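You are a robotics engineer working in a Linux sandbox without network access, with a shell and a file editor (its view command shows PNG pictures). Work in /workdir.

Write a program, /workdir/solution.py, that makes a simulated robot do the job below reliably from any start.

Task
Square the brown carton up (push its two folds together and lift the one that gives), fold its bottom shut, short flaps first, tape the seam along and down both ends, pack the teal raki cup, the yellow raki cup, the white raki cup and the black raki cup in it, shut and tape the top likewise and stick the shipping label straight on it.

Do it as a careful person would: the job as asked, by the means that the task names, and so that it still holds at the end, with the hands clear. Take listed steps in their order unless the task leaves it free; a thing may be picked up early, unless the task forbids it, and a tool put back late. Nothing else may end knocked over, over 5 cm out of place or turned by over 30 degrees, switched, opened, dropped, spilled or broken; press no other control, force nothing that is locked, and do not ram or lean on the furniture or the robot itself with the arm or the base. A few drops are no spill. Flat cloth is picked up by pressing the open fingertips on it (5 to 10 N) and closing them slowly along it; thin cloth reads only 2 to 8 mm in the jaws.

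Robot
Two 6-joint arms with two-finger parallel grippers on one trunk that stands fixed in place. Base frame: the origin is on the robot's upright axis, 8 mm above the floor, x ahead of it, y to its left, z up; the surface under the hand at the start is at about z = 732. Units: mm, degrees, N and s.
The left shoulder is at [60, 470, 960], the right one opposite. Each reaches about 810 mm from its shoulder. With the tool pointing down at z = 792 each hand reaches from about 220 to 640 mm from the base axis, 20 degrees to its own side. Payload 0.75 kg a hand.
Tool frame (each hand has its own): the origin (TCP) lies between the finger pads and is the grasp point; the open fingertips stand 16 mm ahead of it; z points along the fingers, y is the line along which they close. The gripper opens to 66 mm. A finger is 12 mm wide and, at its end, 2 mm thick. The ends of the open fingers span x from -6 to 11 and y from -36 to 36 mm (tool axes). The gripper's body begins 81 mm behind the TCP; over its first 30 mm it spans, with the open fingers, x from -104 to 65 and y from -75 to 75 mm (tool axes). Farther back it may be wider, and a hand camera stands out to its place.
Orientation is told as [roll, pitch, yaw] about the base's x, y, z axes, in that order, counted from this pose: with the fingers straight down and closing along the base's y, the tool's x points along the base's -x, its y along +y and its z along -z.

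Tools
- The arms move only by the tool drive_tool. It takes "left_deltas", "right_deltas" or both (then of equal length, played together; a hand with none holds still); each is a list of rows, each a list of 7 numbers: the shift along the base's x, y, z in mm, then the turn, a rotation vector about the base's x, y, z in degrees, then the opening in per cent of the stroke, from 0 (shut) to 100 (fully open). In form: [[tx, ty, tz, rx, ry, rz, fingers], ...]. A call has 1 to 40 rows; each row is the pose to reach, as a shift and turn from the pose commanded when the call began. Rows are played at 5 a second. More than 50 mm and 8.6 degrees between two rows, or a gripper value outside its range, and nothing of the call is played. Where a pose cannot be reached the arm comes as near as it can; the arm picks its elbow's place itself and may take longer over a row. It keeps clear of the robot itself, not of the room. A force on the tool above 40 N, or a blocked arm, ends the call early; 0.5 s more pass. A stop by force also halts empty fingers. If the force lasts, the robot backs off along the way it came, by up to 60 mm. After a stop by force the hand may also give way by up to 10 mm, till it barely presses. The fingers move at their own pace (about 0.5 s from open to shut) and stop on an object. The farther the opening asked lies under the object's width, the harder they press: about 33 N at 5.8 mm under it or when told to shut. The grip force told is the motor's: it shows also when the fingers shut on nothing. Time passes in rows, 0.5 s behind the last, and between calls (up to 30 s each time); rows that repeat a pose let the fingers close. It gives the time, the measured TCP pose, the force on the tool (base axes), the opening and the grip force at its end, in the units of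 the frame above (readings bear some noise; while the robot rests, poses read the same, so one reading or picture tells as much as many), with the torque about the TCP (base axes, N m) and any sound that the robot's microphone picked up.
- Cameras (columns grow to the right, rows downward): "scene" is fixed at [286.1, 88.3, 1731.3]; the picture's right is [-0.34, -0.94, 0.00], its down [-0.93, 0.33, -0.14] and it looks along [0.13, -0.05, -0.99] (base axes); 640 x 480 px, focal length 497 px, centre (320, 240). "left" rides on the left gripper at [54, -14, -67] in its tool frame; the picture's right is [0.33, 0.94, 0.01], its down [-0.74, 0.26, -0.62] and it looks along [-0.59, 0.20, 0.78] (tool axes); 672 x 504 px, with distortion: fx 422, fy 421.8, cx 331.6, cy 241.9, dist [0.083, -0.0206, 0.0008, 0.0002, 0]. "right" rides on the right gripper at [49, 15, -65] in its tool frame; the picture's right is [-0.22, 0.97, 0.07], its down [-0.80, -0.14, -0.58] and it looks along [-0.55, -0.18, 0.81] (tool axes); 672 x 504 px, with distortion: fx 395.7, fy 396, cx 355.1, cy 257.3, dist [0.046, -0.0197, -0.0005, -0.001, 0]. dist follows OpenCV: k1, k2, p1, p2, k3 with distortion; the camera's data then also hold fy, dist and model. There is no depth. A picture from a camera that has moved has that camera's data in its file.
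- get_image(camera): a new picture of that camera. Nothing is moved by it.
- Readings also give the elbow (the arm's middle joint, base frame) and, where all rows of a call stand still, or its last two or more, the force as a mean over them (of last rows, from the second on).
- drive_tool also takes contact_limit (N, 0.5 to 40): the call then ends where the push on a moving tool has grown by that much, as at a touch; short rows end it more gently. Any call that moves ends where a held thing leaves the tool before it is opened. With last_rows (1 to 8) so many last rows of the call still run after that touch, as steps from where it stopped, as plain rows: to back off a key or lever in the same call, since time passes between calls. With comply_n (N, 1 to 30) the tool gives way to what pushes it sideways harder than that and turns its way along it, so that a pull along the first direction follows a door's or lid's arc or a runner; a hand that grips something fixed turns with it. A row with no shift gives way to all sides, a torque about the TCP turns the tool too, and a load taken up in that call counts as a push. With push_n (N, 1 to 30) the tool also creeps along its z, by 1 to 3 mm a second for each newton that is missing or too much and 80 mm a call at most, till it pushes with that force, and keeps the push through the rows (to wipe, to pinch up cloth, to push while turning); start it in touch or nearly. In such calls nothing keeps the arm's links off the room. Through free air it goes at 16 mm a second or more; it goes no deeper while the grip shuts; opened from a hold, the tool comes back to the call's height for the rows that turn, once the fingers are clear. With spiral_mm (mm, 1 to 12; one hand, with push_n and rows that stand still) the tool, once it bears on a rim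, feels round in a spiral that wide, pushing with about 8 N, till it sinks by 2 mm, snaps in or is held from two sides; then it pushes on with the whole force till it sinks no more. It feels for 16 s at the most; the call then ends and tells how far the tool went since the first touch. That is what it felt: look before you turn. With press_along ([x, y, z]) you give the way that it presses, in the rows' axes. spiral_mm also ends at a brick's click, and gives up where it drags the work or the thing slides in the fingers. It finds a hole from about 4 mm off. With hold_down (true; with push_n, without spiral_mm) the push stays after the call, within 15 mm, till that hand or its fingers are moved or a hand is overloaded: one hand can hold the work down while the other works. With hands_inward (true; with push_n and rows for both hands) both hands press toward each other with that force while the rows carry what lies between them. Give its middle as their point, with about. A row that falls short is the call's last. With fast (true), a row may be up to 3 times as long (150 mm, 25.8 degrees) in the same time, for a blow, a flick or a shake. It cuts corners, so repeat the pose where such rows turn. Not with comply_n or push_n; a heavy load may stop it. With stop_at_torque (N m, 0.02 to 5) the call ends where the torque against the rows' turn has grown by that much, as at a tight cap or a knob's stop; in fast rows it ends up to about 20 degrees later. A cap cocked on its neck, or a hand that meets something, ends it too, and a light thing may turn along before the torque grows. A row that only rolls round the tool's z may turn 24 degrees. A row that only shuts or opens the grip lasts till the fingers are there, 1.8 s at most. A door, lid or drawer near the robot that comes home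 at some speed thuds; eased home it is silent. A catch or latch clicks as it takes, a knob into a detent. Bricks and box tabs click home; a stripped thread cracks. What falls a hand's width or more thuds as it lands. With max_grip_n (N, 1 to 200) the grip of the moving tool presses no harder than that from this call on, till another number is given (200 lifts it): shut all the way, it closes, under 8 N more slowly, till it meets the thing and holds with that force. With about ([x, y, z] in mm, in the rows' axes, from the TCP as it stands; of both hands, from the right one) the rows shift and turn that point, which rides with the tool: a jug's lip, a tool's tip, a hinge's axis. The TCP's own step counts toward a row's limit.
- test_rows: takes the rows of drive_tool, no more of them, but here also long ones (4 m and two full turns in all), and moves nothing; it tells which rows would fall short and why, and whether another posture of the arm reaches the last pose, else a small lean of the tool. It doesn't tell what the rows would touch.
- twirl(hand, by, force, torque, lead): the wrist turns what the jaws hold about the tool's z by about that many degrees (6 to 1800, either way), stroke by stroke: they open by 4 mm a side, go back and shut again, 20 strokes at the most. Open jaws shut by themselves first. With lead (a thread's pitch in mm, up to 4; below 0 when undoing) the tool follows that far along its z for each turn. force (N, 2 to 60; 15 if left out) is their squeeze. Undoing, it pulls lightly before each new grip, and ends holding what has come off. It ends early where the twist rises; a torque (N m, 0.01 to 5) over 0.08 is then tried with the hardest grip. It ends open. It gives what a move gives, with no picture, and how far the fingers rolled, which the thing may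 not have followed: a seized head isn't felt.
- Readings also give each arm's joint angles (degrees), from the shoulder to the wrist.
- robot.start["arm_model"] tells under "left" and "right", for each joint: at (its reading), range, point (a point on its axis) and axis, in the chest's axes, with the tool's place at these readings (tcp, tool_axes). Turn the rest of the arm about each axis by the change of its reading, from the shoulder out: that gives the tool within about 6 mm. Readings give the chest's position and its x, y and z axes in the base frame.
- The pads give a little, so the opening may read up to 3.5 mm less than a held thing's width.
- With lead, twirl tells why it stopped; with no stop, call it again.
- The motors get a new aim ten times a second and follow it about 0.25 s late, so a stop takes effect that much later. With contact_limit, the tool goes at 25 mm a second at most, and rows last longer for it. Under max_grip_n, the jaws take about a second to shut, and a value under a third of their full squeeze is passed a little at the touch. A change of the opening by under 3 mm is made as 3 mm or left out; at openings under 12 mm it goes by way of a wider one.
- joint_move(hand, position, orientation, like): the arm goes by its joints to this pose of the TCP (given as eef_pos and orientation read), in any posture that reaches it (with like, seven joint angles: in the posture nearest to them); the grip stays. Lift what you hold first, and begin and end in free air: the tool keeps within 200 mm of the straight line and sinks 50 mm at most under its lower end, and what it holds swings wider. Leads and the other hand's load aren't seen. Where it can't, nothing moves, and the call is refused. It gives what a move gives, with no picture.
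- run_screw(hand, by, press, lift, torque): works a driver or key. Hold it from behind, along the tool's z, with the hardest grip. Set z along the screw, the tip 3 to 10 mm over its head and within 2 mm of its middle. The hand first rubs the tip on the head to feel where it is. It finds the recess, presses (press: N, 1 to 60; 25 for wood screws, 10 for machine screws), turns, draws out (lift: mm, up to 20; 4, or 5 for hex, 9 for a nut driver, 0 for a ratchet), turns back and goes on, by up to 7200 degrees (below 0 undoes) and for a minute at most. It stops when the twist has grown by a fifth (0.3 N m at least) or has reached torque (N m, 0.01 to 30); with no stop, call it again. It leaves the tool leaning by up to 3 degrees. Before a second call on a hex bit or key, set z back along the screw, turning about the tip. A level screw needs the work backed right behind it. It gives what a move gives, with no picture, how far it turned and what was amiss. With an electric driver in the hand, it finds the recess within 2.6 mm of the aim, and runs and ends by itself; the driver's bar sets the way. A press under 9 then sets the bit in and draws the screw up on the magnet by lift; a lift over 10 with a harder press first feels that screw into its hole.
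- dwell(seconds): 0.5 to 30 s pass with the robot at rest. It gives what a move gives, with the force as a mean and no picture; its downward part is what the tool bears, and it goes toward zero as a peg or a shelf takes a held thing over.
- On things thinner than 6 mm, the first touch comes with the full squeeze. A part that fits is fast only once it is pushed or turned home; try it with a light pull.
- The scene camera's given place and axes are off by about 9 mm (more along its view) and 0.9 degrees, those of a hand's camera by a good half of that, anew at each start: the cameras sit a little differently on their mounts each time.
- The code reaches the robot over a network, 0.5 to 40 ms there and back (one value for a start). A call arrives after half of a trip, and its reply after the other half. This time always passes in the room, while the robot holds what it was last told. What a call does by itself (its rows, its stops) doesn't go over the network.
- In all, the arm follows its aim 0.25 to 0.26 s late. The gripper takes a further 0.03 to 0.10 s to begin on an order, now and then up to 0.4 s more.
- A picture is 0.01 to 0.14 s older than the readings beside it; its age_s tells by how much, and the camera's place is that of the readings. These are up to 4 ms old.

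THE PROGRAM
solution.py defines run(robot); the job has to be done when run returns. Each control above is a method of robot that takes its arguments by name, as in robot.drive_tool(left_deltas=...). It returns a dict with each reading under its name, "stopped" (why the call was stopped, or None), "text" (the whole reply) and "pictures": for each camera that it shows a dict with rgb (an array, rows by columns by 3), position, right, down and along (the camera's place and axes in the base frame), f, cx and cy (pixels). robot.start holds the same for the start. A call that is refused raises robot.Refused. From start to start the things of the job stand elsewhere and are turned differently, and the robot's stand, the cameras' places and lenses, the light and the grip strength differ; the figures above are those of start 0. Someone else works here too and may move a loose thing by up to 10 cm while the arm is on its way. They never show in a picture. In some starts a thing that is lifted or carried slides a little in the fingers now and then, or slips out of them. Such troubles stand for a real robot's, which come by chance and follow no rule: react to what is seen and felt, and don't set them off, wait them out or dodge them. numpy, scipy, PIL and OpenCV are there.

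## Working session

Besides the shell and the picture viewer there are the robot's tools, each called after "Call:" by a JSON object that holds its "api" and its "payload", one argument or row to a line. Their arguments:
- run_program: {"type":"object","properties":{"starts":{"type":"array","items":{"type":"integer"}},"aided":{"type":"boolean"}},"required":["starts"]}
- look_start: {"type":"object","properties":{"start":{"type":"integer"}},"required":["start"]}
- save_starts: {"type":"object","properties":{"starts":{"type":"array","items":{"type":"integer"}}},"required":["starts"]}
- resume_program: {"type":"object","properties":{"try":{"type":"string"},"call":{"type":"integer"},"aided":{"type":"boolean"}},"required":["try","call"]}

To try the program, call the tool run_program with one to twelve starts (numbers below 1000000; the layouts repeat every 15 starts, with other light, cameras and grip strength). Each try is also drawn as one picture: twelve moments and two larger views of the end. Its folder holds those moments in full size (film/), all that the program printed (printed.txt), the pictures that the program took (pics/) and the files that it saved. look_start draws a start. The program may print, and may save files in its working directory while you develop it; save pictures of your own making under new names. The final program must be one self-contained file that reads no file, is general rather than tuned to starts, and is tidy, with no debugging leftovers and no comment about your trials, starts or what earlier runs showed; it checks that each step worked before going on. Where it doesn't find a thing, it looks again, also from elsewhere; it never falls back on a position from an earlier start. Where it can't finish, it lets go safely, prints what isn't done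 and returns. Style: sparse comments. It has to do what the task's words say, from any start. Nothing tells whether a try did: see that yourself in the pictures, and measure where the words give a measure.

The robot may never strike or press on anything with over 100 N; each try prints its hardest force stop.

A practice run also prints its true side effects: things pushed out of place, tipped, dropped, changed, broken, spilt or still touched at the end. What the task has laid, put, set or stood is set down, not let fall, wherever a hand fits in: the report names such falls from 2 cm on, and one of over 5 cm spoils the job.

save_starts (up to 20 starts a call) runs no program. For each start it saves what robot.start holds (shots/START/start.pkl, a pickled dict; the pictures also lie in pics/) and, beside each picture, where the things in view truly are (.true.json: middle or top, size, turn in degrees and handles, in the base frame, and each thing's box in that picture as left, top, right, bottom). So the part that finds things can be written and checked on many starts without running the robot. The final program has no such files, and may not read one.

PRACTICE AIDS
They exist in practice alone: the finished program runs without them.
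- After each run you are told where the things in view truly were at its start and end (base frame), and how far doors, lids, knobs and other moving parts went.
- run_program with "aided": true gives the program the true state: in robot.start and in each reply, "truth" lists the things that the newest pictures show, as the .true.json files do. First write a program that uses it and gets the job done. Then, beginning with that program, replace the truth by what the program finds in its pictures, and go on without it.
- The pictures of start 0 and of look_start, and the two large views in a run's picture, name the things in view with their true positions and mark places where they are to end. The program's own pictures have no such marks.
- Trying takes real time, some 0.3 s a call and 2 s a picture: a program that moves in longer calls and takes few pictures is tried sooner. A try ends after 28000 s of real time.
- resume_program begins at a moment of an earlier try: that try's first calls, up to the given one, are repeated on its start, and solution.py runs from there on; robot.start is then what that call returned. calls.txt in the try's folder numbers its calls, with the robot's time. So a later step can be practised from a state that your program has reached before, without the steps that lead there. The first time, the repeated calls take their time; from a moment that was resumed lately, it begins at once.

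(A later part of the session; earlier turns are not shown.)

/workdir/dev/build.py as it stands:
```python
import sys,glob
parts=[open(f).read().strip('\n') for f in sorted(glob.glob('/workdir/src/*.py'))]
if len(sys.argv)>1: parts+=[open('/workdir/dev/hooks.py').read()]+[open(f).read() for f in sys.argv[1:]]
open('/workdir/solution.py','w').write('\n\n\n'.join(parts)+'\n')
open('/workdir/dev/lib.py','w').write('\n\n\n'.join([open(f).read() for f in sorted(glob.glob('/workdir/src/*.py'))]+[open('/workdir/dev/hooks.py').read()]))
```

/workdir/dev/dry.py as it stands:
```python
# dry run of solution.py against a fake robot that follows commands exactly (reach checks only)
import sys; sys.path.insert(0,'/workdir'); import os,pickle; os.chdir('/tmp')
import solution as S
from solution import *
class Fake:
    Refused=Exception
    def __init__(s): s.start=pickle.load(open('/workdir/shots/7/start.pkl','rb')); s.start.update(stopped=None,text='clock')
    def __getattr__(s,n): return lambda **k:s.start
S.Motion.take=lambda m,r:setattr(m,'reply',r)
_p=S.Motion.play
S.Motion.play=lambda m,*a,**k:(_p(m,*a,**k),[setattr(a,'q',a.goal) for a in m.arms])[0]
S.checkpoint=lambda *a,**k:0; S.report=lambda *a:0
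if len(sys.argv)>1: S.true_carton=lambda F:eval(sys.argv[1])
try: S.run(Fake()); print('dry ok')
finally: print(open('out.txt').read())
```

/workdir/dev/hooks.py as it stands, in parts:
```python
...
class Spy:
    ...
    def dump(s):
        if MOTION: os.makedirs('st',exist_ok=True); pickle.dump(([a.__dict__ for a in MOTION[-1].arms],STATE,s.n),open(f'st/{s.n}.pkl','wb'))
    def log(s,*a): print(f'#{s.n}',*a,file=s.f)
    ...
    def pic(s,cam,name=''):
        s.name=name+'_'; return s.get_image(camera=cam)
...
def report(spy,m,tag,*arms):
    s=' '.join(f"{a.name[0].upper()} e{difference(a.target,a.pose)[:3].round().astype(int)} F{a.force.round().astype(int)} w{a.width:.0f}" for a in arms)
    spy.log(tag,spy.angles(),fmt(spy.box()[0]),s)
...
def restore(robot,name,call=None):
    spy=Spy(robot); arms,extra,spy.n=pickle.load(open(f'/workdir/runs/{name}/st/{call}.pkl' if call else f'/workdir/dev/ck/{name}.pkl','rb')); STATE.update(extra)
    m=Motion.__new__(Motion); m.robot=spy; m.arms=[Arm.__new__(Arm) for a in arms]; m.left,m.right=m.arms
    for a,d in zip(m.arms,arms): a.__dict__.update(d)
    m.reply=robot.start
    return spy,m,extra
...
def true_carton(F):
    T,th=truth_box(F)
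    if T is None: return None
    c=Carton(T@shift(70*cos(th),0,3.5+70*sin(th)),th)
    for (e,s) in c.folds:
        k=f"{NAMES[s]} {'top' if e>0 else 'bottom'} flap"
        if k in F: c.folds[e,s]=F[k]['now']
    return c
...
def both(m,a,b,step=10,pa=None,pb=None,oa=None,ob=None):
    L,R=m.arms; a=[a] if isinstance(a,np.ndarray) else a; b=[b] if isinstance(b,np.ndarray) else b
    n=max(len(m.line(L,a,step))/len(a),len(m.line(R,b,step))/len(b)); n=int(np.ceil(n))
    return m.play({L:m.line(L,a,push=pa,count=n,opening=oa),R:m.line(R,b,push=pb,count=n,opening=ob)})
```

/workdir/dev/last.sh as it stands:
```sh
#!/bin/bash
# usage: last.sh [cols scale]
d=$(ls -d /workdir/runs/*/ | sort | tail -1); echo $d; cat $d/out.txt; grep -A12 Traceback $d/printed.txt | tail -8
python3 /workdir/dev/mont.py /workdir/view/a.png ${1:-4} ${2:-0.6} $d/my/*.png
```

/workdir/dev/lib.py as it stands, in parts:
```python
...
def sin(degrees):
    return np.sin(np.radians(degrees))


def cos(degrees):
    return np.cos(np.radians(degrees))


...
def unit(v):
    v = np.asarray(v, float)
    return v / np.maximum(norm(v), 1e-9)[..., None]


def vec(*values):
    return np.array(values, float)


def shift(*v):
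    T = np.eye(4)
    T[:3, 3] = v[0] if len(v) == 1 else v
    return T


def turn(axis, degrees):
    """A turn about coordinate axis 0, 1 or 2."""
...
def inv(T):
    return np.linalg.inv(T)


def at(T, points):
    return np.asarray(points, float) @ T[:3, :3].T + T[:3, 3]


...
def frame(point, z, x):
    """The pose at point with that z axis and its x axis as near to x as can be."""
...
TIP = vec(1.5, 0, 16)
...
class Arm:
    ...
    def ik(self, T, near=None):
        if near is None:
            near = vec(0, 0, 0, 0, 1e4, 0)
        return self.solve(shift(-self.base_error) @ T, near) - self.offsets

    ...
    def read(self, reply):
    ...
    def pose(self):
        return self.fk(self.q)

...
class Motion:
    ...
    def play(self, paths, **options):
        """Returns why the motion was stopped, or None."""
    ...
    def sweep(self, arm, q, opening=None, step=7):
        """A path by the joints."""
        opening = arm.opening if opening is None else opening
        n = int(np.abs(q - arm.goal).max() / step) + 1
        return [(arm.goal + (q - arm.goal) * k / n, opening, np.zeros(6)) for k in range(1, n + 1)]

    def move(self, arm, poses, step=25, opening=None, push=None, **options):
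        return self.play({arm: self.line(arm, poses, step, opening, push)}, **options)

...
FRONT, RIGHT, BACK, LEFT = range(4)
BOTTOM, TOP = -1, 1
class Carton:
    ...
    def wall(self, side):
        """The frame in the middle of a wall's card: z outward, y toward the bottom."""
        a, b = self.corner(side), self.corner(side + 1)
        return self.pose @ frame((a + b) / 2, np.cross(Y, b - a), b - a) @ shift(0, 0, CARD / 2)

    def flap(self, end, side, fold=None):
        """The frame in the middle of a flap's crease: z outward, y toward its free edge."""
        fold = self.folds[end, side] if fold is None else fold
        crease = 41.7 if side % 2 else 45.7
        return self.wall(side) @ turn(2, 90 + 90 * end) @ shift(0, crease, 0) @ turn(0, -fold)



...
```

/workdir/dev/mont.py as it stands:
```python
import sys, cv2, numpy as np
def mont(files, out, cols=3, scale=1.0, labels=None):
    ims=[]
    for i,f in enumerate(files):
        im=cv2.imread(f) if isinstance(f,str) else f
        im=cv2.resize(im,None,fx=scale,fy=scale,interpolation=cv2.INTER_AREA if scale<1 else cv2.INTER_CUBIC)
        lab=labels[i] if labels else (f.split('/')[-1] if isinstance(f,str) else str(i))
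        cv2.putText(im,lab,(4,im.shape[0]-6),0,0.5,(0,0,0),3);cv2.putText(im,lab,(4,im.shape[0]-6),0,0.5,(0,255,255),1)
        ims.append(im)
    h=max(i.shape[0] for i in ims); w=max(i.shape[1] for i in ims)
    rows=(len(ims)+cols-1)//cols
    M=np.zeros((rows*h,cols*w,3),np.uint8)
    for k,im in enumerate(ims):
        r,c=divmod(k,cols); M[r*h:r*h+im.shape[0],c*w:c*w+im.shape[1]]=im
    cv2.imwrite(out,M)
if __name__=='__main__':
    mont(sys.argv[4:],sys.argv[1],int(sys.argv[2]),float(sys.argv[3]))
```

Call:
{"api": "resume_program", "payload": {
  "try": "025_start7",
  "call": 46,
  "aided": true
}}

```text
start 7: the program ran to its end; ended at 115 s after 19 calls; force stops 0; side effects: none; picture: runs/031_start7/film.png
truly, at the start (base frame, mm): brown carton middle [472.0, 71.0, 751.0], turned -90.0 degrees; teal raki cup middle [374.0, -305.0, 774.0], turned -58.0 degrees; brown carton inside top [432.0, 71.0, 823.0], turned -90.0 degrees; yellow raki cup middle [446.0, -394.0, 774.0], turned 70.0 degrees; white raki cup middle [393.0, -216.0, 774.0], turned 126.0 degrees; black raki cup middle [278.0, -176.0, 774.0], turned 14.0 degrees; shipping label middle [570.0, -307.0, 825.0], turned -116.0 degrees; brown carton left bottom flap middle [394.0, 96.0, 758.0], turned to 0.0 degrees (shut 90.0, open 0.0); brown carton front bottom flap middle [390.0, 70.0, 751.0], turned to 0.0 degrees (shut 90.0, open 0.0); brown carton back bottom flap middle [391.0, -69.0, 760.0], turned to 0.0 degrees (shut 90.0, open 0.0); brown carton left wall middle [472.0, 96.0, 758.0], turned to 2.0 degrees (shut 90.0, open 0.0); brown carton back wall middle [473.0, -69.0, 760.0], turned to 178.0 degrees (shut 90.0, open 0.0); label feeder middle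 [594.0, -319.0, 787.0], turned -116.0 degrees; brown carton right wall middle [473.0, -94.0, 754.0], turned to 2.0 degrees (shut 90.0, open 0.0); brown carton left top flap middle [549.0, 97.0, 758.0], turned to 0.0 degrees (shut 90.0, open 0.0); brown carton front top flap middle [553.0, 71.0, 751.0], turned to 0.0 degrees (shut 90.0, open 0.0)
truly, at the end (base frame, mm): brown carton middle [440.0, 96.0, 751.0], turned -101.0 degrees; teal raki cup middle [374.0, -305.0, 774.0], turned -58.0 degrees; brown carton inside top [401.0, 103.0, 823.0], turned -101.0 degrees; yellow raki cup middle [446.0, -394.0, 774.0], turned 70.0 degrees; white raki cup middle [393.0, -216.0, 774.0], turned 126.0 degrees; black raki cup middle [278.0, -176.0, 774.0], turned 14.0 degrees; shipping label middle [570.0, -307.0, 825.0], turned -116.0 degrees; brown carton left wall middle [450.0, 148.0, 810.0], turned to 51.9 degrees (shut 90.0, open 0.0); brown carton left bottom flap middle [374.0, 163.0, 810.0], turned to 0.0 degrees (shut 90.0, open 0.0); brown carton left top flap middle [526.0, 134.0, 810.0], turned to 0.0 degrees (shut 90.0, open 0.0); brown carton right wall middle [414.0, -41.0, 807.0], turned to 51.9 degrees (shut 90.0, open 0.0); brown carton right top flap middle [490.0, -56.0, 807.0], turned to -0.1 degrees (shut 90.0, open 0.0); brown carton right bottom flap middle [338.0, -27.0, 807.0], turned to -0.1 degrees (shut 90.0, open 0.0); brown carton back wall middle [424.0, 11.0, 865.0], turned to 128.1 degrees (shut 90.0, open 0.0); brown carton front bottom flap middle [360.0, 111.0, 752.0], turned to 0.1 degrees (shut 90.0, open 0.0); brown carton back top flap middle [504.0, -4.0, 865.0], turned to 0.0 degrees (shut 90.0, open 0.0)
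truly, parts that move: brown carton left bottom flap turns from 90 (shut) to 0 (open) degrees: 0 at the start, 0 to 0 on the way, 0 at the end; brown carton front bottom flap turns from 90 (shut) to 0 (open) degrees: 0 at the start, 0 to 0.2 on the way, 0.1 at the end; brown carton back bottom flap turns from 90 (shut) to 0 (open) degrees: 0 at the start, 0 to 0 on the way, 0 at the end; brown carton left wall turns from 90 (shut) to 0 (open) degrees: 2 at the start, 2 to 135 on the way, 51.9 at the end; brown carton back wall turns from 90 (shut) to 0 (open) degrees: 178 at the start, 45 to 178 on the way, 128.1 at the end; brown carton right wall turns from 90 (shut) to 0 (open) degrees: 2 at the start, 2 to 135 on the way, 51.9 at the end; brown carton left top flap turns from 90 (shut) to 0 (open) degrees: 0 at the start, 0 to 0 on the way, 0 at the end; brown carton front top flap turns from 90 (shut) to 0 (open) degrees: 0 at the start, 0 to 0.1 on the way, 0 at the end
```

```bash
cd /workdir && dev/last.sh 3 0.7 | grep -v '^#[0-9]* \['
```

```text
/workdir/runs/031_start7/
#51 clasp wall  76  76 104 bot LRFB   0   ?   0   0 top   0  -0   ?   0 [484  78 755][  0  -3 -89] L e[-1 -2 -1] F[-2  4  1] w55 R e[-3  2 -3] F[-1 -3  0] w55
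#52 a0 wall  66  66 114 bot LRFB   0   ?   0   0 top   0  -0   ?   0 [486  80 769][  0 -11 -89] L e[-5 -6  0] F[ 1  1 -2] w55 R e[-7  7 -1] F[ 2 -1 -2] w55
#53 a15 wall  65  65 115 bot LRFB   0   ?   0   0 top   0  -0   ?   0 [482  82 767][  0 -11 -91] L e[-5 -7  1] F[0 1 0] w55 R e[-7  7 -1] F[ 0 -2 -2] w55
#54 a30 wall  65  65 115 bot LRFB   0   ?   0   0 top   0  -0   ?   0 [475  83 765][  0  -9 -94] L e[-5 -6  0] F[-3  3  0] w55 R e[-7  7  0] F[-1 -2 -1] w55
#55 a45 wall  66  66 114 bot LRFB   0   ?   0   0 top   0  -0   ?   0 [464  79 764][  0  -9 -99] L e[-4 -6  1] F[-3  2  1] w55 R e[-6  7 -2] F[-4 -3  0] w55
#56 a60 wall  61  61 119 bot LRFB   0   ?   0   0 top   0  -0   ?   0 [448  77 769][   0  -11 -106] L e[-3 -6  3] F[-1  2  2] w55 R e[-8  7 -2] F[0 0 0] w55
#57 a75 wall  54  54 126 bot LRFB   0   ?   0   0 top   0  -0   ?   0 [445  76 773][   1  -14 -106] L e[-1 -4  4] F[2 1 3] w55 R e[-7  6 -3] F[ 1 -1  0] w55
#58 a90 wall  36  36 144 bot LRFB   0   ?   0   0 top   0  -0   ?   0 [439  96 777][   0  -17 -102] L e[ 0 -3  4] F[1 3 3] w55 R e[-6  5 -1] F[ 0 -3  1] w55
#59 a90 wall  27  27 153 bot LRFB   0   ?   0   ? top   0  -0   0   0 [438 101 779][   0  -18 -103] L e[-4 -7  5] F[-2  2  3] w55 R e[-9  8 -3] F[-2 -2  0] w55
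#62 off wall  52  52 128 bot LRFB   0   ?   0   ? top   0  -0   0   0 [440  96 750][   0    0 -101] 
```

View /workdir/view/a.png

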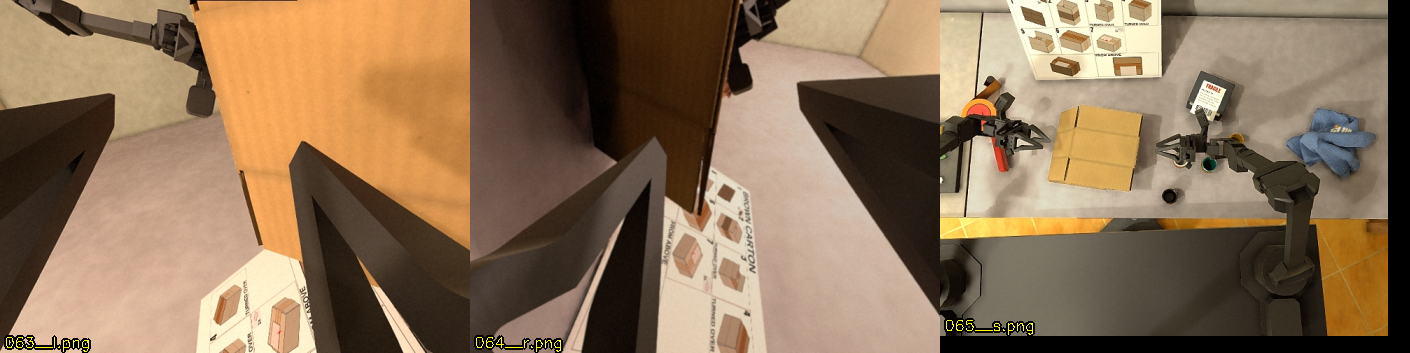

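```bash
cd /workdir && cat > exp/stand.py <<'EOF'
def run(robot):
    spy,m,e=restore(robot,'sq'); L,R=m.arms; c=true_carton(spy.fresh); zt=749.7
    m.move(R,shift(0,-100,40)@R.target)
    def H(P,pitch,back=0):
        out=[]
        for a,side in ((L,LEFT),(R,RIGHT)):
            F=P@inv(c.pose)@c.flap(BOTTOM,side); n=F[:3,2]; want=vec(cos(pitch),0,-sin(pitch)); z=unit(want-n*(want@n)); y=n*np.sign(n[1])
            out.append(frame(at(F,[0,52,0]),z,np.cross(y,z))@shift(0,0,-back))
        return out
    m.play({a:m.sweep(a,a.ik(shift(0,0,80)@T,a.goal),40) for a,T in zip(m.arms,H(c.pose,30,70))})
    both(m,*H(c.pose,30,45)); both(m,*H(c.pose,30),6); spy.log(L.q,R.q)
    m.play({a:[(a.goal,0,a.push)]*3 for a in m.arms},max_grip_n=3); report(spy,m,'pinch',L,R)
    goal=vec(425,10,zt+116.4)
    def P(a,h): 
        T=c.pose@turn(0,-a); T[:3,3]+=(goal-T[:3,3])*a/90; T[2,3]=zt+116.4*sin(a)+73*cos(a)+h; return T
    for a,h in ((15,3),(30,5),(45,5),(60,10),(75,15),(90,30),(90,10),(90,0)):
        both(m,*H(P(a,h),30+a*.6),8 if h>10 or a<90 else 3); report(spy,m,f'a{a}',L,R); spy.log(L.q,R.q)
    m.play({a:[(a.goal,30,a.push)]*3 for a in m.arms},max_grip_n=200); report(spy,m,'open',L,R)
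    both(m,*H(P(90,0),80,50),8); report(spy,m,'off'); spy.pic('left'); spy.pic('right'); spy.pic('scene'); spy.dump()
EOF
python3 dev/build.py exp/stand.py && python3 dev/dry.py "Carton(shift(483,66,822)@turn(2,-90),80)" 2>&1 | tail -24 | cut -c1-200 | grep -v wall
```

```text
#50 [ 64.   32.1 118.7  92.2 -56.9 -46. ] [ 68.5  42.5  95.   96.5 -51.1 -34.4]
#52 [ 62.9  20.3 116.3 110.  -51.3 -69.8] [ 66.9  31.8  95.5 114.7 -48.  -53.5]
#53 [ 60.4  14.  109.4 130.  -51.8 -94.4] [ 64.1  25.4  91.3 134.  -50.4 -73.8]
#54 [  57.    12.8  100.   147.3  -56.9 -114.1] [ 60.4  23.1  84.4 149.9 -57.2 -90.3]
#55 [  53.1   15.1   88.8  160.9  -65.1 -128.6] [  56.    24.1   75.2  162.1  -66.8 -102.7]
#56 [  49.1   20.3   77.2  171.4  -74.2 -138.1] [  51.5   28.    65.2  171.1  -77.1 -111.3]

Traceback (most recent call last):
  File "/workdir/dev/dry.py", line 14, in <module>
    try: S.run(Fake()); print('dry ok')
         ~~~~~^^^^^^^^
  File "/workdir/solution.py", line 522, in run
    both(m,*H(P(a,h),30+a*.6),8 if h>10 or a<90 else 3); report(spy,m,f'a{a}',L,R); spy.log(L.q,R.q)
    ~~~~^^^^^^^^^^^^^^^^^^^^^^^^^^^^^^^^^^^^^^^^^^^^^^^
  File "/workdir/solution.py", line 501, in both
    n=max(len(m.line(L,a,step))/len(a),len(m.line(R,b,step))/len(b)); n=int(np.ceil(n))
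              ~~~~~~^^^^^^^^^^
  File "/workdir/solution.py", line 271, in line
    raise Failed(f"the {arm.name} hand cannot reach {origin(T).round()} {q.round()}")
solution.Failed: the left hand cannot reach [425. 107. 990.] [  47.   25.   69.  177.  -80. -142.]
```

```bash
cd /workdir && sed -i 's/a.ik(shift(0,0,80)@T,a.goal)/a.ik(shift(0,0,80)@T)/' exp/stand.py && python3 dev/build.py exp/stand.py && python3 dev/dry.py "Carton(shift(483,66,822)@turn(2,-90),80)" 2>&1 | cut -c1-200 | grep -v wall | tail -12
```

```text
dry ok
#50 [ 64.   32.1 118.7 -87.8  54.2 134. ] [ 68.5  42.5  95.  -83.5  52.4 145.6]
#52 [ 62.9  20.3 116.3 -70.   48.6 110.2] [ 66.9  31.8  95.5 -65.3  49.3 126.5]
#53 [ 60.4  14.  109.4 -50.   49.   85.6] [ 64.1  25.4  91.3 -46.   51.8 106.2]
#54 [ 57.   12.8 100.  -32.7  54.2  65.9] [ 60.4  23.1  84.4 -30.1  58.5  89.7]
#55 [ 53.1  15.1  88.8 -19.1  62.4  51.4] [ 56.   24.1  75.2 -17.9  68.2  77.3]
#56 [49.1 20.3 77.2 -8.6 71.5 41.9] [51.5 28.  65.2 -8.9 78.4 68.7]
#57 [45.5 27.8 63.7 -0.2 82.2 35.9] [47.  34.3 52.8 -1.8 90.3 62.5]
#58 [45.5 28.  67.  -0.2 78.6 36.1] [47.  34.2 56.8 -1.8 86.5 62.9]
#59 [45.5 28.3 68.5 -0.2 76.8 36.2] [47.  34.3 58.6 -1.8 84.6 63. ]
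```

Call:
{"api": "resume_program", "payload": {
  "try": "025_start7",
  "call": 46,
  "aided": true
}}

```text
start 7: the program ran to its end; ended at 116 s after 18 calls; force stops 0; side effects: none; picture: runs/032_start7/film.png
truly, at the start (base frame, mm): brown carton middle [472.0, 71.0, 751.0], turned -90.0 degrees; teal raki cup middle [374.0, -305.0, 774.0], turned -58.0 degrees; brown carton inside top [432.0, 71.0, 823.0], turned -90.0 degrees; yellow raki cup middle [446.0, -394.0, 774.0], turned 70.0 degrees; white raki cup middle [393.0, -216.0, 774.0], turned 126.0 degrees; black raki cup middle [278.0, -176.0, 774.0], turned 14.0 degrees; shipping label middle [570.0, -307.0, 825.0], turned -116.0 degrees; brown carton left bottom flap middle [394.0, 96.0, 758.0], turned to 0.0 degrees (shut 90.0, open 0.0); brown carton front bottom flap middle [390.0, 70.0, 751.0], turned to 0.0 degrees (shut 90.0, open 0.0); brown carton back bottom flap middle [391.0, -69.0, 760.0], turned to 0.0 degrees (shut 90.0, open 0.0); brown carton left wall middle [472.0, 96.0, 758.0], turned to 2.0 degrees (shut 90.0, open 0.0); brown carton back wall middle [473.0, -69.0, 760.0], turned to 178.0 degrees (shut 90.0, open 0.0); label feeder middle [594.0, -319.0, 787.0], turned -116.0 degrees; brown carton right wall middle [473.0, -94.0, 754.0], turned to 2.0 degrees (shut 90.0, open 0.0); brown carton left top flap middle [549.0, 97.0, 758.0], turned to 0.0 degrees (shut 90.0, open 0.0); brown carton front top flap middle [553.0, 71.0, 751.0], turned to 0.0 degrees (shut 90.0, open 0.0)
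truly, at the end (base frame, mm): brown carton middle [477.0, 20.0, 866.0], turned -88.0 degrees; teal raki cup middle [374.0, -305.0, 774.0], turned -58.0 degrees; brown carton inside top [549.0, 23.0, 906.0], turned -88.0 degrees; yellow raki cup middle [446.0, -394.0, 774.0], turned 70.0 degrees; white raki cup middle [393.0, -216.0, 774.0], turned 126.0 degrees; black raki cup middle [278.0, -176.0, 774.0], turned 14.0 degrees; shipping label middle [570.0, -307.0, 825.0], turned -116.0 degrees; brown carton front bottom flap middle [476.0, 20.0, 948.0], turned to -1.2 degrees (shut 90.0, open 0.0); brown carton left bottom flap middle [545.0, 108.0, 944.0], turned to -1.4 degrees (shut 90.0, open 0.0); brown carton right bottom flap middle [551.0, -86.0, 944.0], turned to 1.0 degrees (shut 90.0, open 0.0); brown carton left wall middle [545.0, 107.0, 866.0], turned to 79.6 degrees (shut 90.0, open 0.0); brown carton right wall middle [551.0, -87.0, 866.0], turned to 79.6 degrees (shut 90.0, open 0.0); brown carton back bottom flap middle [619.0, 0.0, 948.0], turned to -0.0 degrees (shut 90.0, open 0.0); brown carton front top flap middle [477.0, 20.0, 785.0], turned to 0.6 degrees (shut 90.0, open 0.0); brown carton left top flap middle [545.0, 107.0, 789.0], turned to 0.0 degrees (shut 90.0, open 0.0); brown carton right top flap middle [551.0, -87.0, 789.0], turned to -0.0 degrees (shut 90.0, open 0.0)
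truly, parts that move: brown carton left bottom flap turns from 90 (shut) to 0 (open) degrees: 0 at the start, -2.6 to 0.8 on the way, -1.4 at the end; brown carton front bottom flap turns from 90 (shut) to 0 (open) degrees: 0 at the start, -1.4 to 0.3 on the way, -1.2 at the end; brown carton back bottom flap turns from 90 (shut) to 0 (open) degrees: 0 at the start, 0 to 0 on the way, -0 at the end; brown carton left wall turns from 90 (shut) to 0 (open) degrees: 2 at the start, 2 to 79.9 on the way, 79.6 at the end; brown carton back wall turns from 90 (shut) to 0 (open) degrees: 178 at the start, 100.1 to 178 on the way, 100.4 at the end; brown carton right wall turns from 90 (shut) to 0 (open) degrees: 2 at the start, 2 to 79.9 on the way, 79.6 at the end; brown carton left top flap turns from 90 (shut) to 0 (open) degrees: 0 at the start, 0 to 0 on the way, 0 at the end; brown carton front top flap turns from 90 (shut) to 0 (open) degrees: 0 at the start, 0 to 10.1 on the way, 0.6 at the end
```

```bash
cd /workdir && dev/last.sh 3 0.7 | grep -v '^#[0-9]* \['
```

```text
/workdir/runs/032_start7/
#51 pinch wall  80  80 100 bot LRFB   1   1   0   0 top   0  -0   0   0 [484  78 750][  0   0 -90] L e[ 0 -1 -1] F[-1  1  2] w3 R e[ 1  0 -2] F[-1 -2  2] w3
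#52 a15 wall  79  79 101 bot LRFB  -0   0   0   0 top   0  -0   0   0 [462  69 790][-10   0 -90] L e[-1  0 -1] F[ 0  1 -2] w3 R e[-2  1 -2] F[ 0  0 -3] w3
#53 a30 wall  79  79 101 bot LRFB  -1   1   0   0 top   0  -0   0   0 [446  59 822][-21   0 -90] L e[0 0 0] F[-1  0 -2] w3 R e[-2  0 -1] F[-2 -1 -2] w3
#54 a45 wall  79  79 101 bot LRFB  -1   1   0   0 top   0  -0   0   0 [431  49 844][-31   0 -90] L e[ 0  1 -1] F[-1  1 -2] w3 R e[-2  0 -1] F[ 0  0 -1] w3
#55 a60 wall  79  79 101 bot LRFB  -1   2   0   0 top   0  -0   0   0 [420  39 861][-42   0 -90] L e[-1  0 -2] F[-1  3 -2] w3 R e[-2  0 -2] F[-2 -3 -2] w3
#56 a75 wall  80  80 100 bot LRFB  -2   2   0   0 top   0  -0   0   0 [413  29 867][-52   0 -89] L e[ 0  0 -2] F[-2  3 -2] w3 R e[-1  1 -1] F[-3 -3 -1] w3
#57 a90 wall  80  80 100 bot LRFB  -2   2   0   0 top   0  -0   0   0 [407  20 871][-62   0 -89] L e[ 0  0 -1] F[-3  2 -2] w3 R e[-1  0 -2] F[-3 -3 -1] w3
#58 a90 wall  80  80 100 bot LRFB  -3   3   0   0 top   0  -0   1   0 [407  18 852][-62   0 -89] L e[0 0 0] F[ 1 -2  0] w3 R e[ 0  0 -1] F[2 3 3] w3
#59 a90 wall  80  80 100 bot LRFB  -2   4   0   0 top   0   0  10   0 [402  18 849][-65   0 -89] L e[1 0 1] F[-1 -1  4] w4 R e[1 0 1] F[1 1 5] w3
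#60 open wall  80  80 100 bot LRFB  -1   1  -1   0 top   0  -0   1   0 [433  19 862][-75   0 -88] L e[ 1  0 -1] F[ 0 -1  1] w30 R e[ 1 -1 -2] F[1 0 0] w30
#61 off wall  80  80 100 bot LRFB  -1   1  -1  -0 top   0  -0   1   1 [475  20 866][-90   0 -88] 
```

View /workdir/view/a.png

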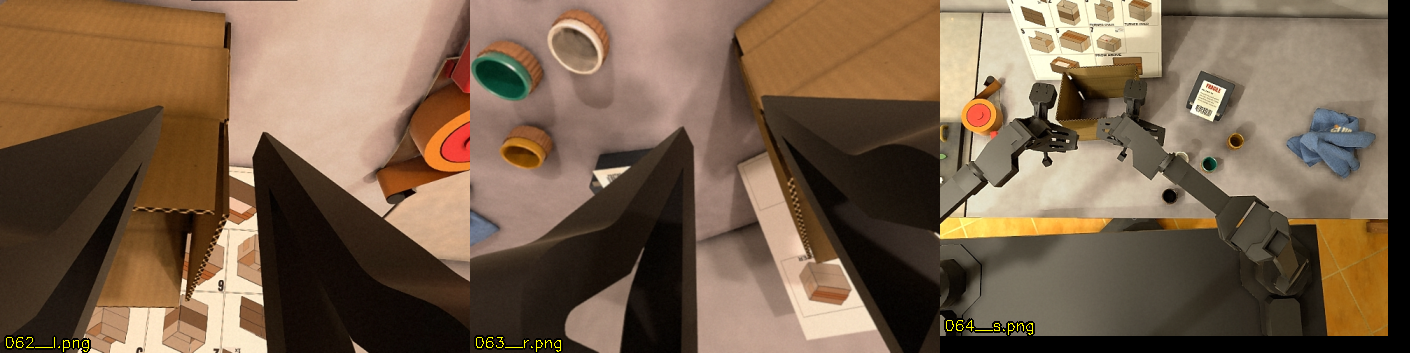

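```bash
cd /workdir && python3 - <<'EOF'
s=open('exp/stand.py').read()
s=s.replace("c.pose,30","c.pose,20").replace("30+a*.6","20+a*.83").replace("max_grip_n=3)","max_grip_n=1.5)").replace("P(90,0),80,50","P(90,0),88,50").replace("vec(425,10","vec(415,0").replace("(90,30),","(90,20),")
s=s.replace("; spy.pic('left'); spy.pic('right'); spy.pic('scene'); spy.dump()","""
    c=true_carton(spy.fresh)
    def S(f,r=48,gap=0):
        out=[]
        for a,side in ((L,LEFT),(R,RIGHT)):
            F=c.flap(BOTTOM,side,f); n=c.wall(side)[:3,2]; lean=np.interp(f,[0,90,135],[35,25,18]); z=unit(-n*sin(lean)-Z*cos(lean)+.15*X)
            out.append(frame(at(F,[0,r,2+gap]),z,np.cross(n*np.sign(n[1]),z))@shift(-TIP))
        return out
    both(m,*S(0,90,25)); both(m,*S(0,55,15))
    def go(fs,tag):
        P=[S(f) for f in fs]; both(m,[p[0] for p in P],[p[1] for p in P],6); report(spy,m,f'{tag}{fs[-1]}',L,R)
    go([0,15,30,45],'f'); go([60,75,90],'f'); go([75,60,45,25],'back'); 
    go([45,60,75,90,105],'f');go([120],'f'); go([135],'f'); spy.pic('left'); go([120,105,90,75,60,40],'back'); spy.pic('left'); spy.pic('right'); spy.dump()""")
open('exp/stand.py','w').write(s)
EOF
python3 dev/build.py exp/stand.py && python3 - <<'EOF'
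s=open('/workdir/dev/dry.py').read()
s=s.replace("if len(sys.argv)>1: S.true_carton=lambda F:eval(sys.argv[1])","""A=sys.argv[1:]
if A: S.true_carton=lambda F:eval(A.pop(0) if len(A)>1 else A[0])""")
open('/workdir/dev/dry.py','w').write(s)
EOF
python3 dev/dry.py "Carton(shift(483,66,822)@turn(2,-90),80)" "Carton(shift(415,0,866)@turn(2,-90)@turn(0,-90),80)" 2>&1 | cut -c1-200 | grep -v wall | tail -12
```

```text
dry ok
#50 [ 65.8  36.6 120.1 -96.9  63.2 144.4] [ 70.4  47.   93.8 -91.   61.9 153.3]
#52 [ 64.8  21.9 118.6 -79.2  51.9 120. ] [ 68.7  33.5  96.8 -73.5  53.7 135. ]
#53 [ 62.   14.2 110.7 -54.7  49.2  90.8] [ 65.3  25.   93.5 -50.9  52.3 111.2]
#54 [ 57.9  13.1  99.3 -32.3  55.   66.2] [ 60.5  21.9  86.2 -29.9  58.1  90. ]
#55 [ 53.2  16.8  85.3 -15.6  66.5  49.5] [ 54.9  23.   76.  -13.8  69.3  74.6]
#56 [48.7 24.4 69.9 -3.6 79.9 39.8] [49.1 27.9 64.4 -2.1 82.3 65.1]
#57 [44.6 35.4 52.5  6.1 94.2 35. ] [43.7 35.9 51.8  7.1 95.5 59.5]
#58 [44.6 35.4 54.5  6.1 92.3 34.9] [43.7 35.9 53.8  7.  93.6 59.4]
#59 [44.6 35.4 56.3  6.1 90.4 34.8] [43.7 35.9 55.7  7.  91.7 59.3]
```

Call:
{"api": "resume_program", "payload": {
  "try": "025_start7",
  "call": 46,
  "aided": true
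}}

```text
start 7: the program ran to its end; ended at 141 s after 27 calls; force stops 0; side effects: pk carton left bottom is still touched; pk carton right bottom is still touched; picture: runs/033_start7/film.png
truly, at the start (base frame, mm): brown carton middle [472.0, 71.0, 751.0], turned -90.0 degrees; teal raki cup middle [374.0, -305.0, 774.0], turned -58.0 degrees; brown carton inside top [432.0, 71.0, 823.0], turned -90.0 degrees; yellow raki cup middle [446.0, -394.0, 774.0], turned 70.0 degrees; white raki cup middle [393.0, -216.0, 774.0], turned 126.0 degrees; black raki cup middle [278.0, -176.0, 774.0], turned 14.0 degrees; shipping label middle [570.0, -307.0, 825.0], turned -116.0 degrees; brown carton left bottom flap middle [394.0, 96.0, 758.0], turned to 0.0 degrees (shut 90.0, open 0.0); brown carton front bottom flap middle [390.0, 70.0, 751.0], turned to 0.0 degrees (shut 90.0, open 0.0); brown carton back bottom flap middle [391.0, -69.0, 760.0], turned to 0.0 degrees (shut 90.0, open 0.0); brown carton left wall middle [472.0, 96.0, 758.0], turned to 2.0 degrees (shut 90.0, open 0.0); brown carton back wall middle [473.0, -69.0, 760.0], turned to 178.0 degrees (shut 90.0, open 0.0); label feeder middle [594.0, -319.0, 787.0], turned -116.0 degrees; brown carton right wall middle [473.0, -94.0, 754.0], turned to 2.0 degrees (shut 90.0, open 0.0); brown carton left top flap middle [549.0, 97.0, 758.0], turned to 0.0 degrees (shut 90.0, open 0.0); brown carton front top flap middle [553.0, 71.0, 751.0], turned to 0.0 degrees (shut 90.0, open 0.0)
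truly, at the end (base frame, mm): brown carton middle [354.0, -3.0, 866.0], turned -81.0 degrees; brown carton inside top [425.0, 9.0, 906.0], turned -81.0 degrees; yellow raki cup middle [446.0, -394.0, 774.0], turned 70.0 degrees; white raki cup middle [393.0, -216.0, 774.0], turned 126.0 degrees; black raki cup middle [278.0, -176.0, 774.0], turned 14.0 degrees; shipping label middle [570.0, -307.0, 825.0], turned -116.0 degrees; brown carton left bottom flap middle [413.0, 74.0, 932.0], turned to 48.3 degrees (shut 90.0, open 0.0); brown carton right bottom flap middle [439.0, -67.0, 934.0], turned to 43.2 degrees (shut 90.0, open 0.0); brown carton right wall middle [441.0, -91.0, 866.0], turned to 86.3 degrees (shut 90.0, open 0.0); brown carton front bottom flap middle [353.0, -3.0, 948.0], turned to -1.5 degrees (shut 90.0, open 0.0); brown carton left wall middle [410.0, 100.0, 866.0], turned to 86.3 degrees (shut 90.0, open 0.0); brown carton back bottom flap middle [498.0, 12.0, 947.0], turned to -1.5 degrees (shut 90.0, open 0.0); brown carton back wall middle [497.0, 12.0, 866.0], turned to 93.7 degrees (shut 90.0, open 0.0); brown carton right top flap middle [441.0, -91.0, 789.0], turned to -0.0 degrees (shut 90.0, open 0.0); brown carton left top flap middle [410.0, 100.0, 789.0], turned to 0.0 degrees (shut 90.0, open 0.0); brown carton front top flap middle [355.0, -2.0, 785.0], turned to 1.2 degrees (shut 90.0, open 0.0)
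truly, parts that move: brown carton left bottom flap turns from 90 (shut) to 0 (open) degrees: 0 at the start, -0.1 to 73.9 on the way, 48.3 at the end; brown carton front bottom flap turns from 90 (shut) to 0 (open) degrees: 0 at the start, -7.3 to 0.1 on the way, -1.5 at the end; brown carton back bottom flap turns from 90 (shut) to 0 (open) degrees: 0 at the start, -6.5 to 0 on the way, -1.5 at the end; brown carton left wall turns from 90 (shut) to 0 (open) degrees: 2 at the start, 2 to 86.3 on the way, 86.3 at the end; brown carton back wall turns from 90 (shut) to 0 (open) degrees: 178 at the start, 93.7 to 178 on the way, 93.7 at the end; brown carton right wall turns from 90 (shut) to 0 (open) degrees: 2 at the start, 2 to 86.3 on the way, 86.3 at the end; brown carton left top flap turns from 90 (shut) to 0 (open) degrees: 0 at the start, 0 to 0 on the way, 0 at the end; brown carton front top flap turns from 90 (shut) to 0 (open) degrees: 0 at the start, -12.2 to 3.5 on the way, 1.2 at the end
```

```bash
cd /workdir && dev/last.sh 3 0.7 | grep -v '^#[0-9]* \['
```

```text
/workdir/runs/033_start7/
#51 pinch wall  80  80 100 bot LRFB   1   0   0   0 top   0  -0   0   0 [484  78 750][  0   0 -90] L e[ 0 -1 -2] F[-2  1  2] w3 R e[ 0  0 -3] F[-1 -1  2] w3
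#52 a15 wall  79  79 101 bot LRFB   0   0   0   0 top   0  -0   0   0 [452  67 783][-16   0 -90] L e[-2  0 -1] F[ 0  1 -1] w3 R e[-1  0 -2] F[ 1  2 -2] w3
#53 a30 wall  79  79 101 bot LRFB   0   0   0   0 top   0  -0   0   0 [422  56 812][-32   0 -89] L e[-1  0  0] F[-1  0 -2] w3 R e[-1  0 -2] F[-1  0 -2] w3
#54 a45 wall  79  79 101 bot LRFB   0   0   0   0 top   0  -0   0   0 [397  46 837][-47   0 -89] L e[-1  0  0] F[-2  2 -1] w3 R e[-1  0 -2] F[ 0  0 -1] w3
#55 a60 wall  79  79 101 bot LRFB   0   0   0   0 top   0  -0   0   0 [376  34 859][-61   0 -89] L e[-2  0 -1] F[-1  3 -2] w3 R e[-1  0 -3] F[-2 -3 -2] w3
#56 a75 wall  79  79 101 bot LRFB   0   0   0   0 top   0  -0   0   0 [361  23 874][-74   0 -89] L e[-1  0 -1] F[-3  3 -1] w3 R e[-1  0 -3] F[-3 -2 -1] w3
#57 a90 wall  79  79 101 bot LRFB  -0   1   0   0 top   0  -0   0   0 [349  12 879][-88   1 -89] L e[-1  0 -1] F[-3  3 -2] w3 R e[-1  0 -3] F[-3 -4 -1] w3
#58 a90 wall  79  79 101 bot LRFB   0   1   0   0 top   0  -0   0   0 [350  11 871][-88   0 -89] L e[ 0  0 -1] F[ 2 -1  0] w3 R e[0 0 1] F[1 0 1] w3
#59 a90 wall  79  79 101 bot LRFB   0  -0   0   0 top   0  -0   4   0 [348  10 866][-90   0 -88] L e[0 0 0] F[0 0 3] w3 R e[ 1 -1 -3] F[1 1 2] w3
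#60 open wall  79  79 101 bot LRFB   0  -0   0   0 top   0  -0   2   0 [349  10 866][-90   0 -88] L e[ 0  0 -2] F[ 1 -1  0] w30 R e[ 1 -1 -3] F[-1 -1  0] w30
#61 off wall  79  79 101 bot LRFB   0  -0   0   0 top   0  -0   2   0 [349  10 866][-90   0 -88] 
#64 f45 wall  80  80 100 bot LRFB  40  43  -6  -6 top   0  -0   0   3 [357   6 866][-90   0 -86] L e[11 11  2] F[-1  7  3] w30 R e[  9 -11  -1] F[-4 -9  2] w29
#65 f90 wall  84  84  96 bot LRFB  66  64  -7  -6 top   0  -0  -6   9 [367   3 866][-90   0 -85] L e[24 14 16] F[ 1  9 13] w30 R e[ 15 -11  17] F[ -4 -10  15] w31
#66 back25 wall  86  86  94 bot LRFB  38  32  -2  -2 top   0  -0   2   1 [351   0 866][-90   0 -83] L e[-1 -1  0] F[ 3 -2  0] w30 R e[0 0 0] F[ 3  3 -1] w30
#67 f105 wall  86  86  94 bot LRFB  71  69  -6  -5 top   0  -0 -11  14 [369   0 865][-90   0 -82] L e[23  9 27] F[-1  7 17] w30 R e[16 -4 27] F[-3 -8 18] w30
#68 f120 wall  86  86  94 bot LRFB  72  71  -6  -6 top   0  -0 -12  16 [371   1 865][-90   0 -82] L e[24  5 37] F[ 1  6 21] w30 R e[18  0 37] F[-2 -7 21] w29
#69 f135 wall  86  86  94 bot LRFB  74  72  -7  -6 top   0  -0 -12  15 [371   0 865][-90   0 -82] L e[22 -2 46] F[ 3  1 26] w29 R e[18  6 47] F[ 3 -1 26] w28
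#71 back40 wall  86  86  94 bot LRFB  48  43  -2  -2 top   0  -0   ?   3 [352  -3 866][-90   0 -81] L e[-1 -1  0] F[ 2 -2  0] w30 R e[ 0  0 -1] F[2 2 0] w30
```

View /workdir/view/a.png

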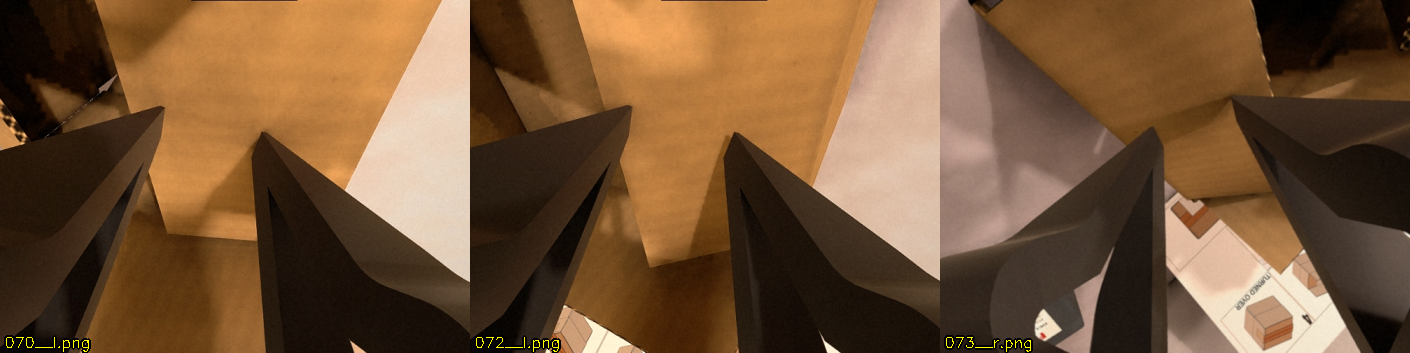

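```bash
cd /workdir
cat > exp/fold.py <<'EOF'
def run(robot):
    spy,m,e=restore(robot,'033_start7',61); L,R=m.arms; c=true_carton(spy.fresh); zt=749.7
    def S(f,r=58,gap=0):
        out=[]
        for a,side in ((L,LEFT),(R,RIGHT)):
            F=c.flap(BOTTOM,side,f); n=c.wall(side)[:3,2]; lean=np.interp(f,[0,90,135],[40,30,18]); z=unit(-n*sin(lean)-Z*cos(lean)+.15*X)
            out.append(frame(at(F,[0,r,2+gap]),z,np.cross(n*np.sign(n[1]),z))@shift(-TIP))
        return out
    both(m,*S(0,90,25),oa=0,ob=0); both(m,*S(0,58,15))
    def go(fs,tag,force=4):
        for f in fs:
            both(m,*S(f),5,*[-c.flap(BOTTOM,s,f)[:3,2]*force*min(1,f/40) for s in(LEFT,RIGHT)]); report(spy,m,f'{tag}{f}',L,R)
    go([15,30,45,60,75,90],'f'); go([75,60,45,30],'back',0) 
    go([60,75,90,105,120,135],'f',5); spy.pic('left'); go([120,105,90,75,60,40],'back',0); spy.pic('left'); spy.pic('right'); spy.dump()
EOF
python3 dev/build.py exp/fold.py && python3 dev/dry.py "Carton(shift(415,0,866)@turn(2,-90)@turn(0,-90),80)" 2>&1 | cut -c1-200 | grep -v wall | tail -5
```

```text
dry ok
```

Call:
{"api": "resume_program", "payload": {
  "try": "033_start7",
  "call": 61,
  "aided": true
}}

```text
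start 7: the program ran to its end; ended at 155 s after 27 calls; force stops 0; side effects: pk carton back bottom is still touched; picture: runs/034_start7/film.png
truly, at the start (base frame, mm): brown carton middle [472.0, 71.0, 751.0], turned -90.0 degrees; teal raki cup middle [374.0, -305.0, 774.0], turned -58.0 degrees; brown carton inside top [432.0, 71.0, 823.0], turned -90.0 degrees; yellow raki cup middle [446.0, -394.0, 774.0], turned 70.0 degrees; white raki cup middle [393.0, -216.0, 774.0], turned 126.0 degrees; black raki cup middle [278.0, -176.0, 774.0], turned 14.0 degrees; shipping label middle [570.0, -307.0, 825.0], turned -116.0 degrees; brown carton left bottom flap middle [394.0, 96.0, 758.0], turned to 0.0 degrees (shut 90.0, open 0.0); brown carton front bottom flap middle [390.0, 70.0, 751.0], turned to 0.0 degrees (shut 90.0, open 0.0); brown carton back bottom flap middle [391.0, -69.0, 760.0], turned to 0.0 degrees (shut 90.0, open 0.0); brown carton left wall middle [472.0, 96.0, 758.0], turned to 2.0 degrees (shut 90.0, open 0.0); brown carton back wall middle [473.0, -69.0, 760.0], turned to 178.0 degrees (shut 90.0, open 0.0); label feeder middle [594.0, -319.0, 787.0], turned -116.0 degrees; brown carton right wall middle [473.0, -94.0, 754.0], turned to 2.0 degrees (shut 90.0, open 0.0); brown carton left top flap middle [549.0, 97.0, 758.0], turned to 0.0 degrees (shut 90.0, open 0.0); brown carton front top flap middle [553.0, 71.0, 751.0], turned to 0.0 degrees (shut 90.0, open 0.0)
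truly, at the end (base frame, mm): brown carton middle [365.0, -57.0, 866.0], turned 0.0 degrees; brown carton inside top [365.0, 15.0, 906.0], turned 0.0 degrees; yellow raki cup middle [446.0, -394.0, 774.0], turned 70.0 degrees; white raki cup middle [393.0, -216.0, 774.0], turned 126.0 degrees; black raki cup middle [278.0, -176.0, 774.0], turned 14.0 degrees; shipping label middle [570.0, -307.0, 825.0], turned -116.0 degrees; brown carton back bottom flap middle [452.0, 55.0, 949.0], turned to 0.5 degrees (shut 90.0, open 0.0); brown carton front bottom flap middle [365.0, -57.0, 948.0], turned to 0.5 degrees (shut 90.0, open 0.0); brown carton right bottom flap middle [504.0, -2.0, 944.0], turned to 2.8 degrees (shut 90.0, open 0.0); brown carton back wall middle [452.0, 56.0, 867.0], turned to 128.4 degrees (shut 90.0, open 0.0); brown carton left bottom flap middle [313.0, 0.0, 944.0], turned to 2.7 degrees (shut 90.0, open 0.0); brown carton right wall middle [505.0, -2.0, 867.0], turned to 51.6 degrees (shut 90.0, open 0.0); brown carton back top flap middle [452.0, 57.0, 786.0], turned to 0.3 degrees (shut 90.0, open 0.0); brown carton front top flap middle [365.0, -56.0, 785.0], turned to -0.2 degrees (shut 90.0, open 0.0); brown carton right top flap middle [505.0, -2.0, 789.0], turned to -0.0 degrees (shut 90.0, open 0.0); label feeder middle [594.0, -319.0, 787.0], turned -116.0 degrees
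truly, parts that move: brown carton left bottom flap turns from 90 (shut) to 0 (open) degrees: 0 at the start, -0.8 to 11.8 on the way, 2.7 at the end; brown carton front bottom flap turns from 90 (shut) to 0 (open) degrees: 0 at the start, -5 to 3.2 on the way, 0.5 at the end; brown carton back bottom flap turns from 90 (shut) to 0 (open) degrees: 0 at the start, -4.3 to 2.4 on the way, 0.5 at the end; brown carton left wall turns from 90 (shut) to 0 (open) degrees: 2 at the start, 2 to 79.7 on the way, 51.6 at the end; brown carton back wall turns from 90 (shut) to 0 (open) degrees: 178 at the start, 100.3 to 178 on the way, 128.4 at the end; brown carton right wall turns from 90 (shut) to 0 (open) degrees: 2 at the start, 2 to 79.7 on the way, 51.6 at the end; brown carton left top flap turns from 90 (shut) to 0 (open) degrees: 0 at the start, 0 to 0 on the way, -0 at the end; brown carton front top flap turns from 90 (shut) to 0 (open) degrees: 0 at the start, -2.4 to 3.5 on the way, -0.2 at the end
```

```bash
cd /workdir && dev/last.sh 3 0.7 | grep -v '^#[0-9]* \['
```

```text
/workdir/runs/034_start7/
#64 f15 wall  77  77 103 bot LRFB  12  12   0  -0 top   0  -0   1   0 [352   9 866][-90   0 -86] L e[ 2  3 -1] F[-2  6 -1] w0 R e[ 2 -4 -3] F[-2 -6  0] w0
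#65 f30 wall  46  46 134 bot LRFB  10   9  -5  -4 top   0  -0   0   0 [359   5 866][-90   0 -55] L e[-5 -4 -2] F[-2  5  0] w0 R e[-3  1 -5] F[-2 -4  1] w0
#66 f45 wall  32  32 148 bot LRFB   6   6  -4  -3 top   0  -0   0   0 [347   6 866][-90   0 -42] L e[-8 -5 -4] F[-2  3  0] w0 R e[-5  2 -6] F[-2 -3  0] w0
#67 f60 wall  26  26 154 bot LRFB   5   5  -3  -3 top   0  -0   0   0 [347   7 866][-90   0 -36] L e[-5 -2 -5] F[-3  4  0] w0 R e[-3  0 -7] F[-1 -4  0] w0
#68 f75 wall  24  24 156 bot LRFB   5   4  -3  -3 top   0  -0   0  -0 [349   1 866][-90   0 -29] L e[-2  1 -5] F[-1  3  2] w0 R e[-2 -3 -8] F[-2 -3  1] w0
#69 f90 wall  23  23 157 bot LRFB   4   4  -3  -3 top   0  -0  -2   0 [353   1 866][-90   0 -27] L e[2 3 1] F[-3  5  5] w0 R e[ 1 -1  1] F[-3 -4  6] w0
#70 back75 wall  31  31 149 bot LRFB   4   4  -2  -2 top   0  -0  -1  -0 [354 -34 866][-90   0  -6] L e[-1  1 -2] F[ 1 -1  1] w0 R e[ 0 -2 -3] F[2 1 0] w0
#71 back60 wall  36  36 144 bot LRFB   4   4  -2  -2 top   0  -0  -1  -0 [360 -44 866][-90   0  -3] L e[-1  0 -1] F[ 1 -1  0] w0 R e[ 0 -1 -2] F[3 1 0] w0
#72 back45 wall  46  46 134 bot LRFB   4   4  -1  -1 top   0  -0  -1  -0 [362 -47 866][-89   0  -6] L e[-1  0 -1] F[ 2 -1  1] w0 R e[1 0 0] F[2 3 0] w0
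#73 back30 wall  54  54 126 bot LRFB   4   4  -1  -1 top   0  -0  -1  -0 [363 -47 866][-89   0  -7] L e[-1 -1  0] F[ 3 -1 -1] w0 R e[ 0  0 -1] F[2 2 0] w0
#74 f60 wall  36  36 144 bot LRFB   3   3  -1  -1 top   0  -0  -0  -0 [360 -58 866][-90   0  11] L e[-7 -3 -5] F[-1  3  0] w0 R e[-5  0 -8] F[-3 -3  0] w0
#75 f75 wall  34  34 146 bot LRFB   3   3  -1  -1 top   0  -0  -0  -0 [361 -57 866][-90   0  11] L e[-4  1 -6] F[-2  3  0] w0 R e[-3 -4 -9] F[-2 -4  0] w0
#76 f90 wall  33  33 147 bot LRFB   3   3  -1  -1 top   0  -0   0  -1 [360 -56 866][-90   0  11] L e[1 1 0] F[-4  3  5] w0 R e[ 0 -6 -8] F[-2 -4  1] w0
#77 f105 wall  34  34 146 bot LRFB   3   2  -0  -0 top   0  -0   0   1 [362 -55 866][-90   0  10] L e[ 3  6 -5] F[-1  2  1] w0 R e[ 2 -7 -7] F[-3 -3  2] w0
#78 f120 wall  35  35 145 bot LRFB   0   1   2   1 top   0  -0  -0   0 [362 -52 866][-90   0   9] L e[7 7 3] F[-4  3  7] w0 R e[ 3 -2  7] F[-5 -4 11] w0
#79 f135 wall  35  35 145 bot LRFB  -1  -0   3   2 top   0  -0  -0   0 [362 -52 866][-90   0   9] L e[ 8  1 16] F[-4  2 15] w0 R e[ 4  3 19] F[-6 -4 18] w0
#81 back120 wall  34  34 146 bot LRFB  -1  -0   3   2 top   0  -0   ?   0 [362 -52 866][-90   0   9] L e[7 5 3] F[4 0 0] w0 R e[ 3 -1  7] F[1 0 2] w0
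#82 back105 wall  31  31 149 bot LRFB   0   0   2   2 top   0  -0   ?   0 [362 -52 870][-90  -1  11] L e[ 3  3 -1] F[ 3 -1  0] w0 R e[ 1 -2 -2] F[ 2  1 -1] w0
#83 back90 wall  31  31 149 bot LRFB   1   1   1   0 top   0  -0   ?   0 [366 -54 876][-90  -7  13] L e[ 0  1 -2] F[ 2 -1  0] w0 R e[ 2 -3 -2] F[2 1 0] w0
#84 back75 wall  33  33 147 bot LRFB   2   2   0   0 top   0  -0   ?   0 [364 -54 872][-89  -3  11] L e[-1  1 -2] F[ 2 -2 -1] w0 R e[ 2 -2 -2] F[ 2  2 -1] w0
#85 back60 wall  39  39 141 bot LRFB   2   2   0   0 top   0  -0   ?   0 [366 -50 879][-88  -9   3] L e[-1  1 -3] F[ 2 -1 -1] w0 R e[ 0  0 -3] F[ 2  1 -1] w0
#86 back40 wall  52  52 128 bot LRFB   3   3   0   0 top  -0  -0   ?   0 [365 -58 866][-89   0   0] L e[-2 -1  0] F[ 2 -2  0] w0 R e[ 0  0 -1] F[3 2 0] w0
```

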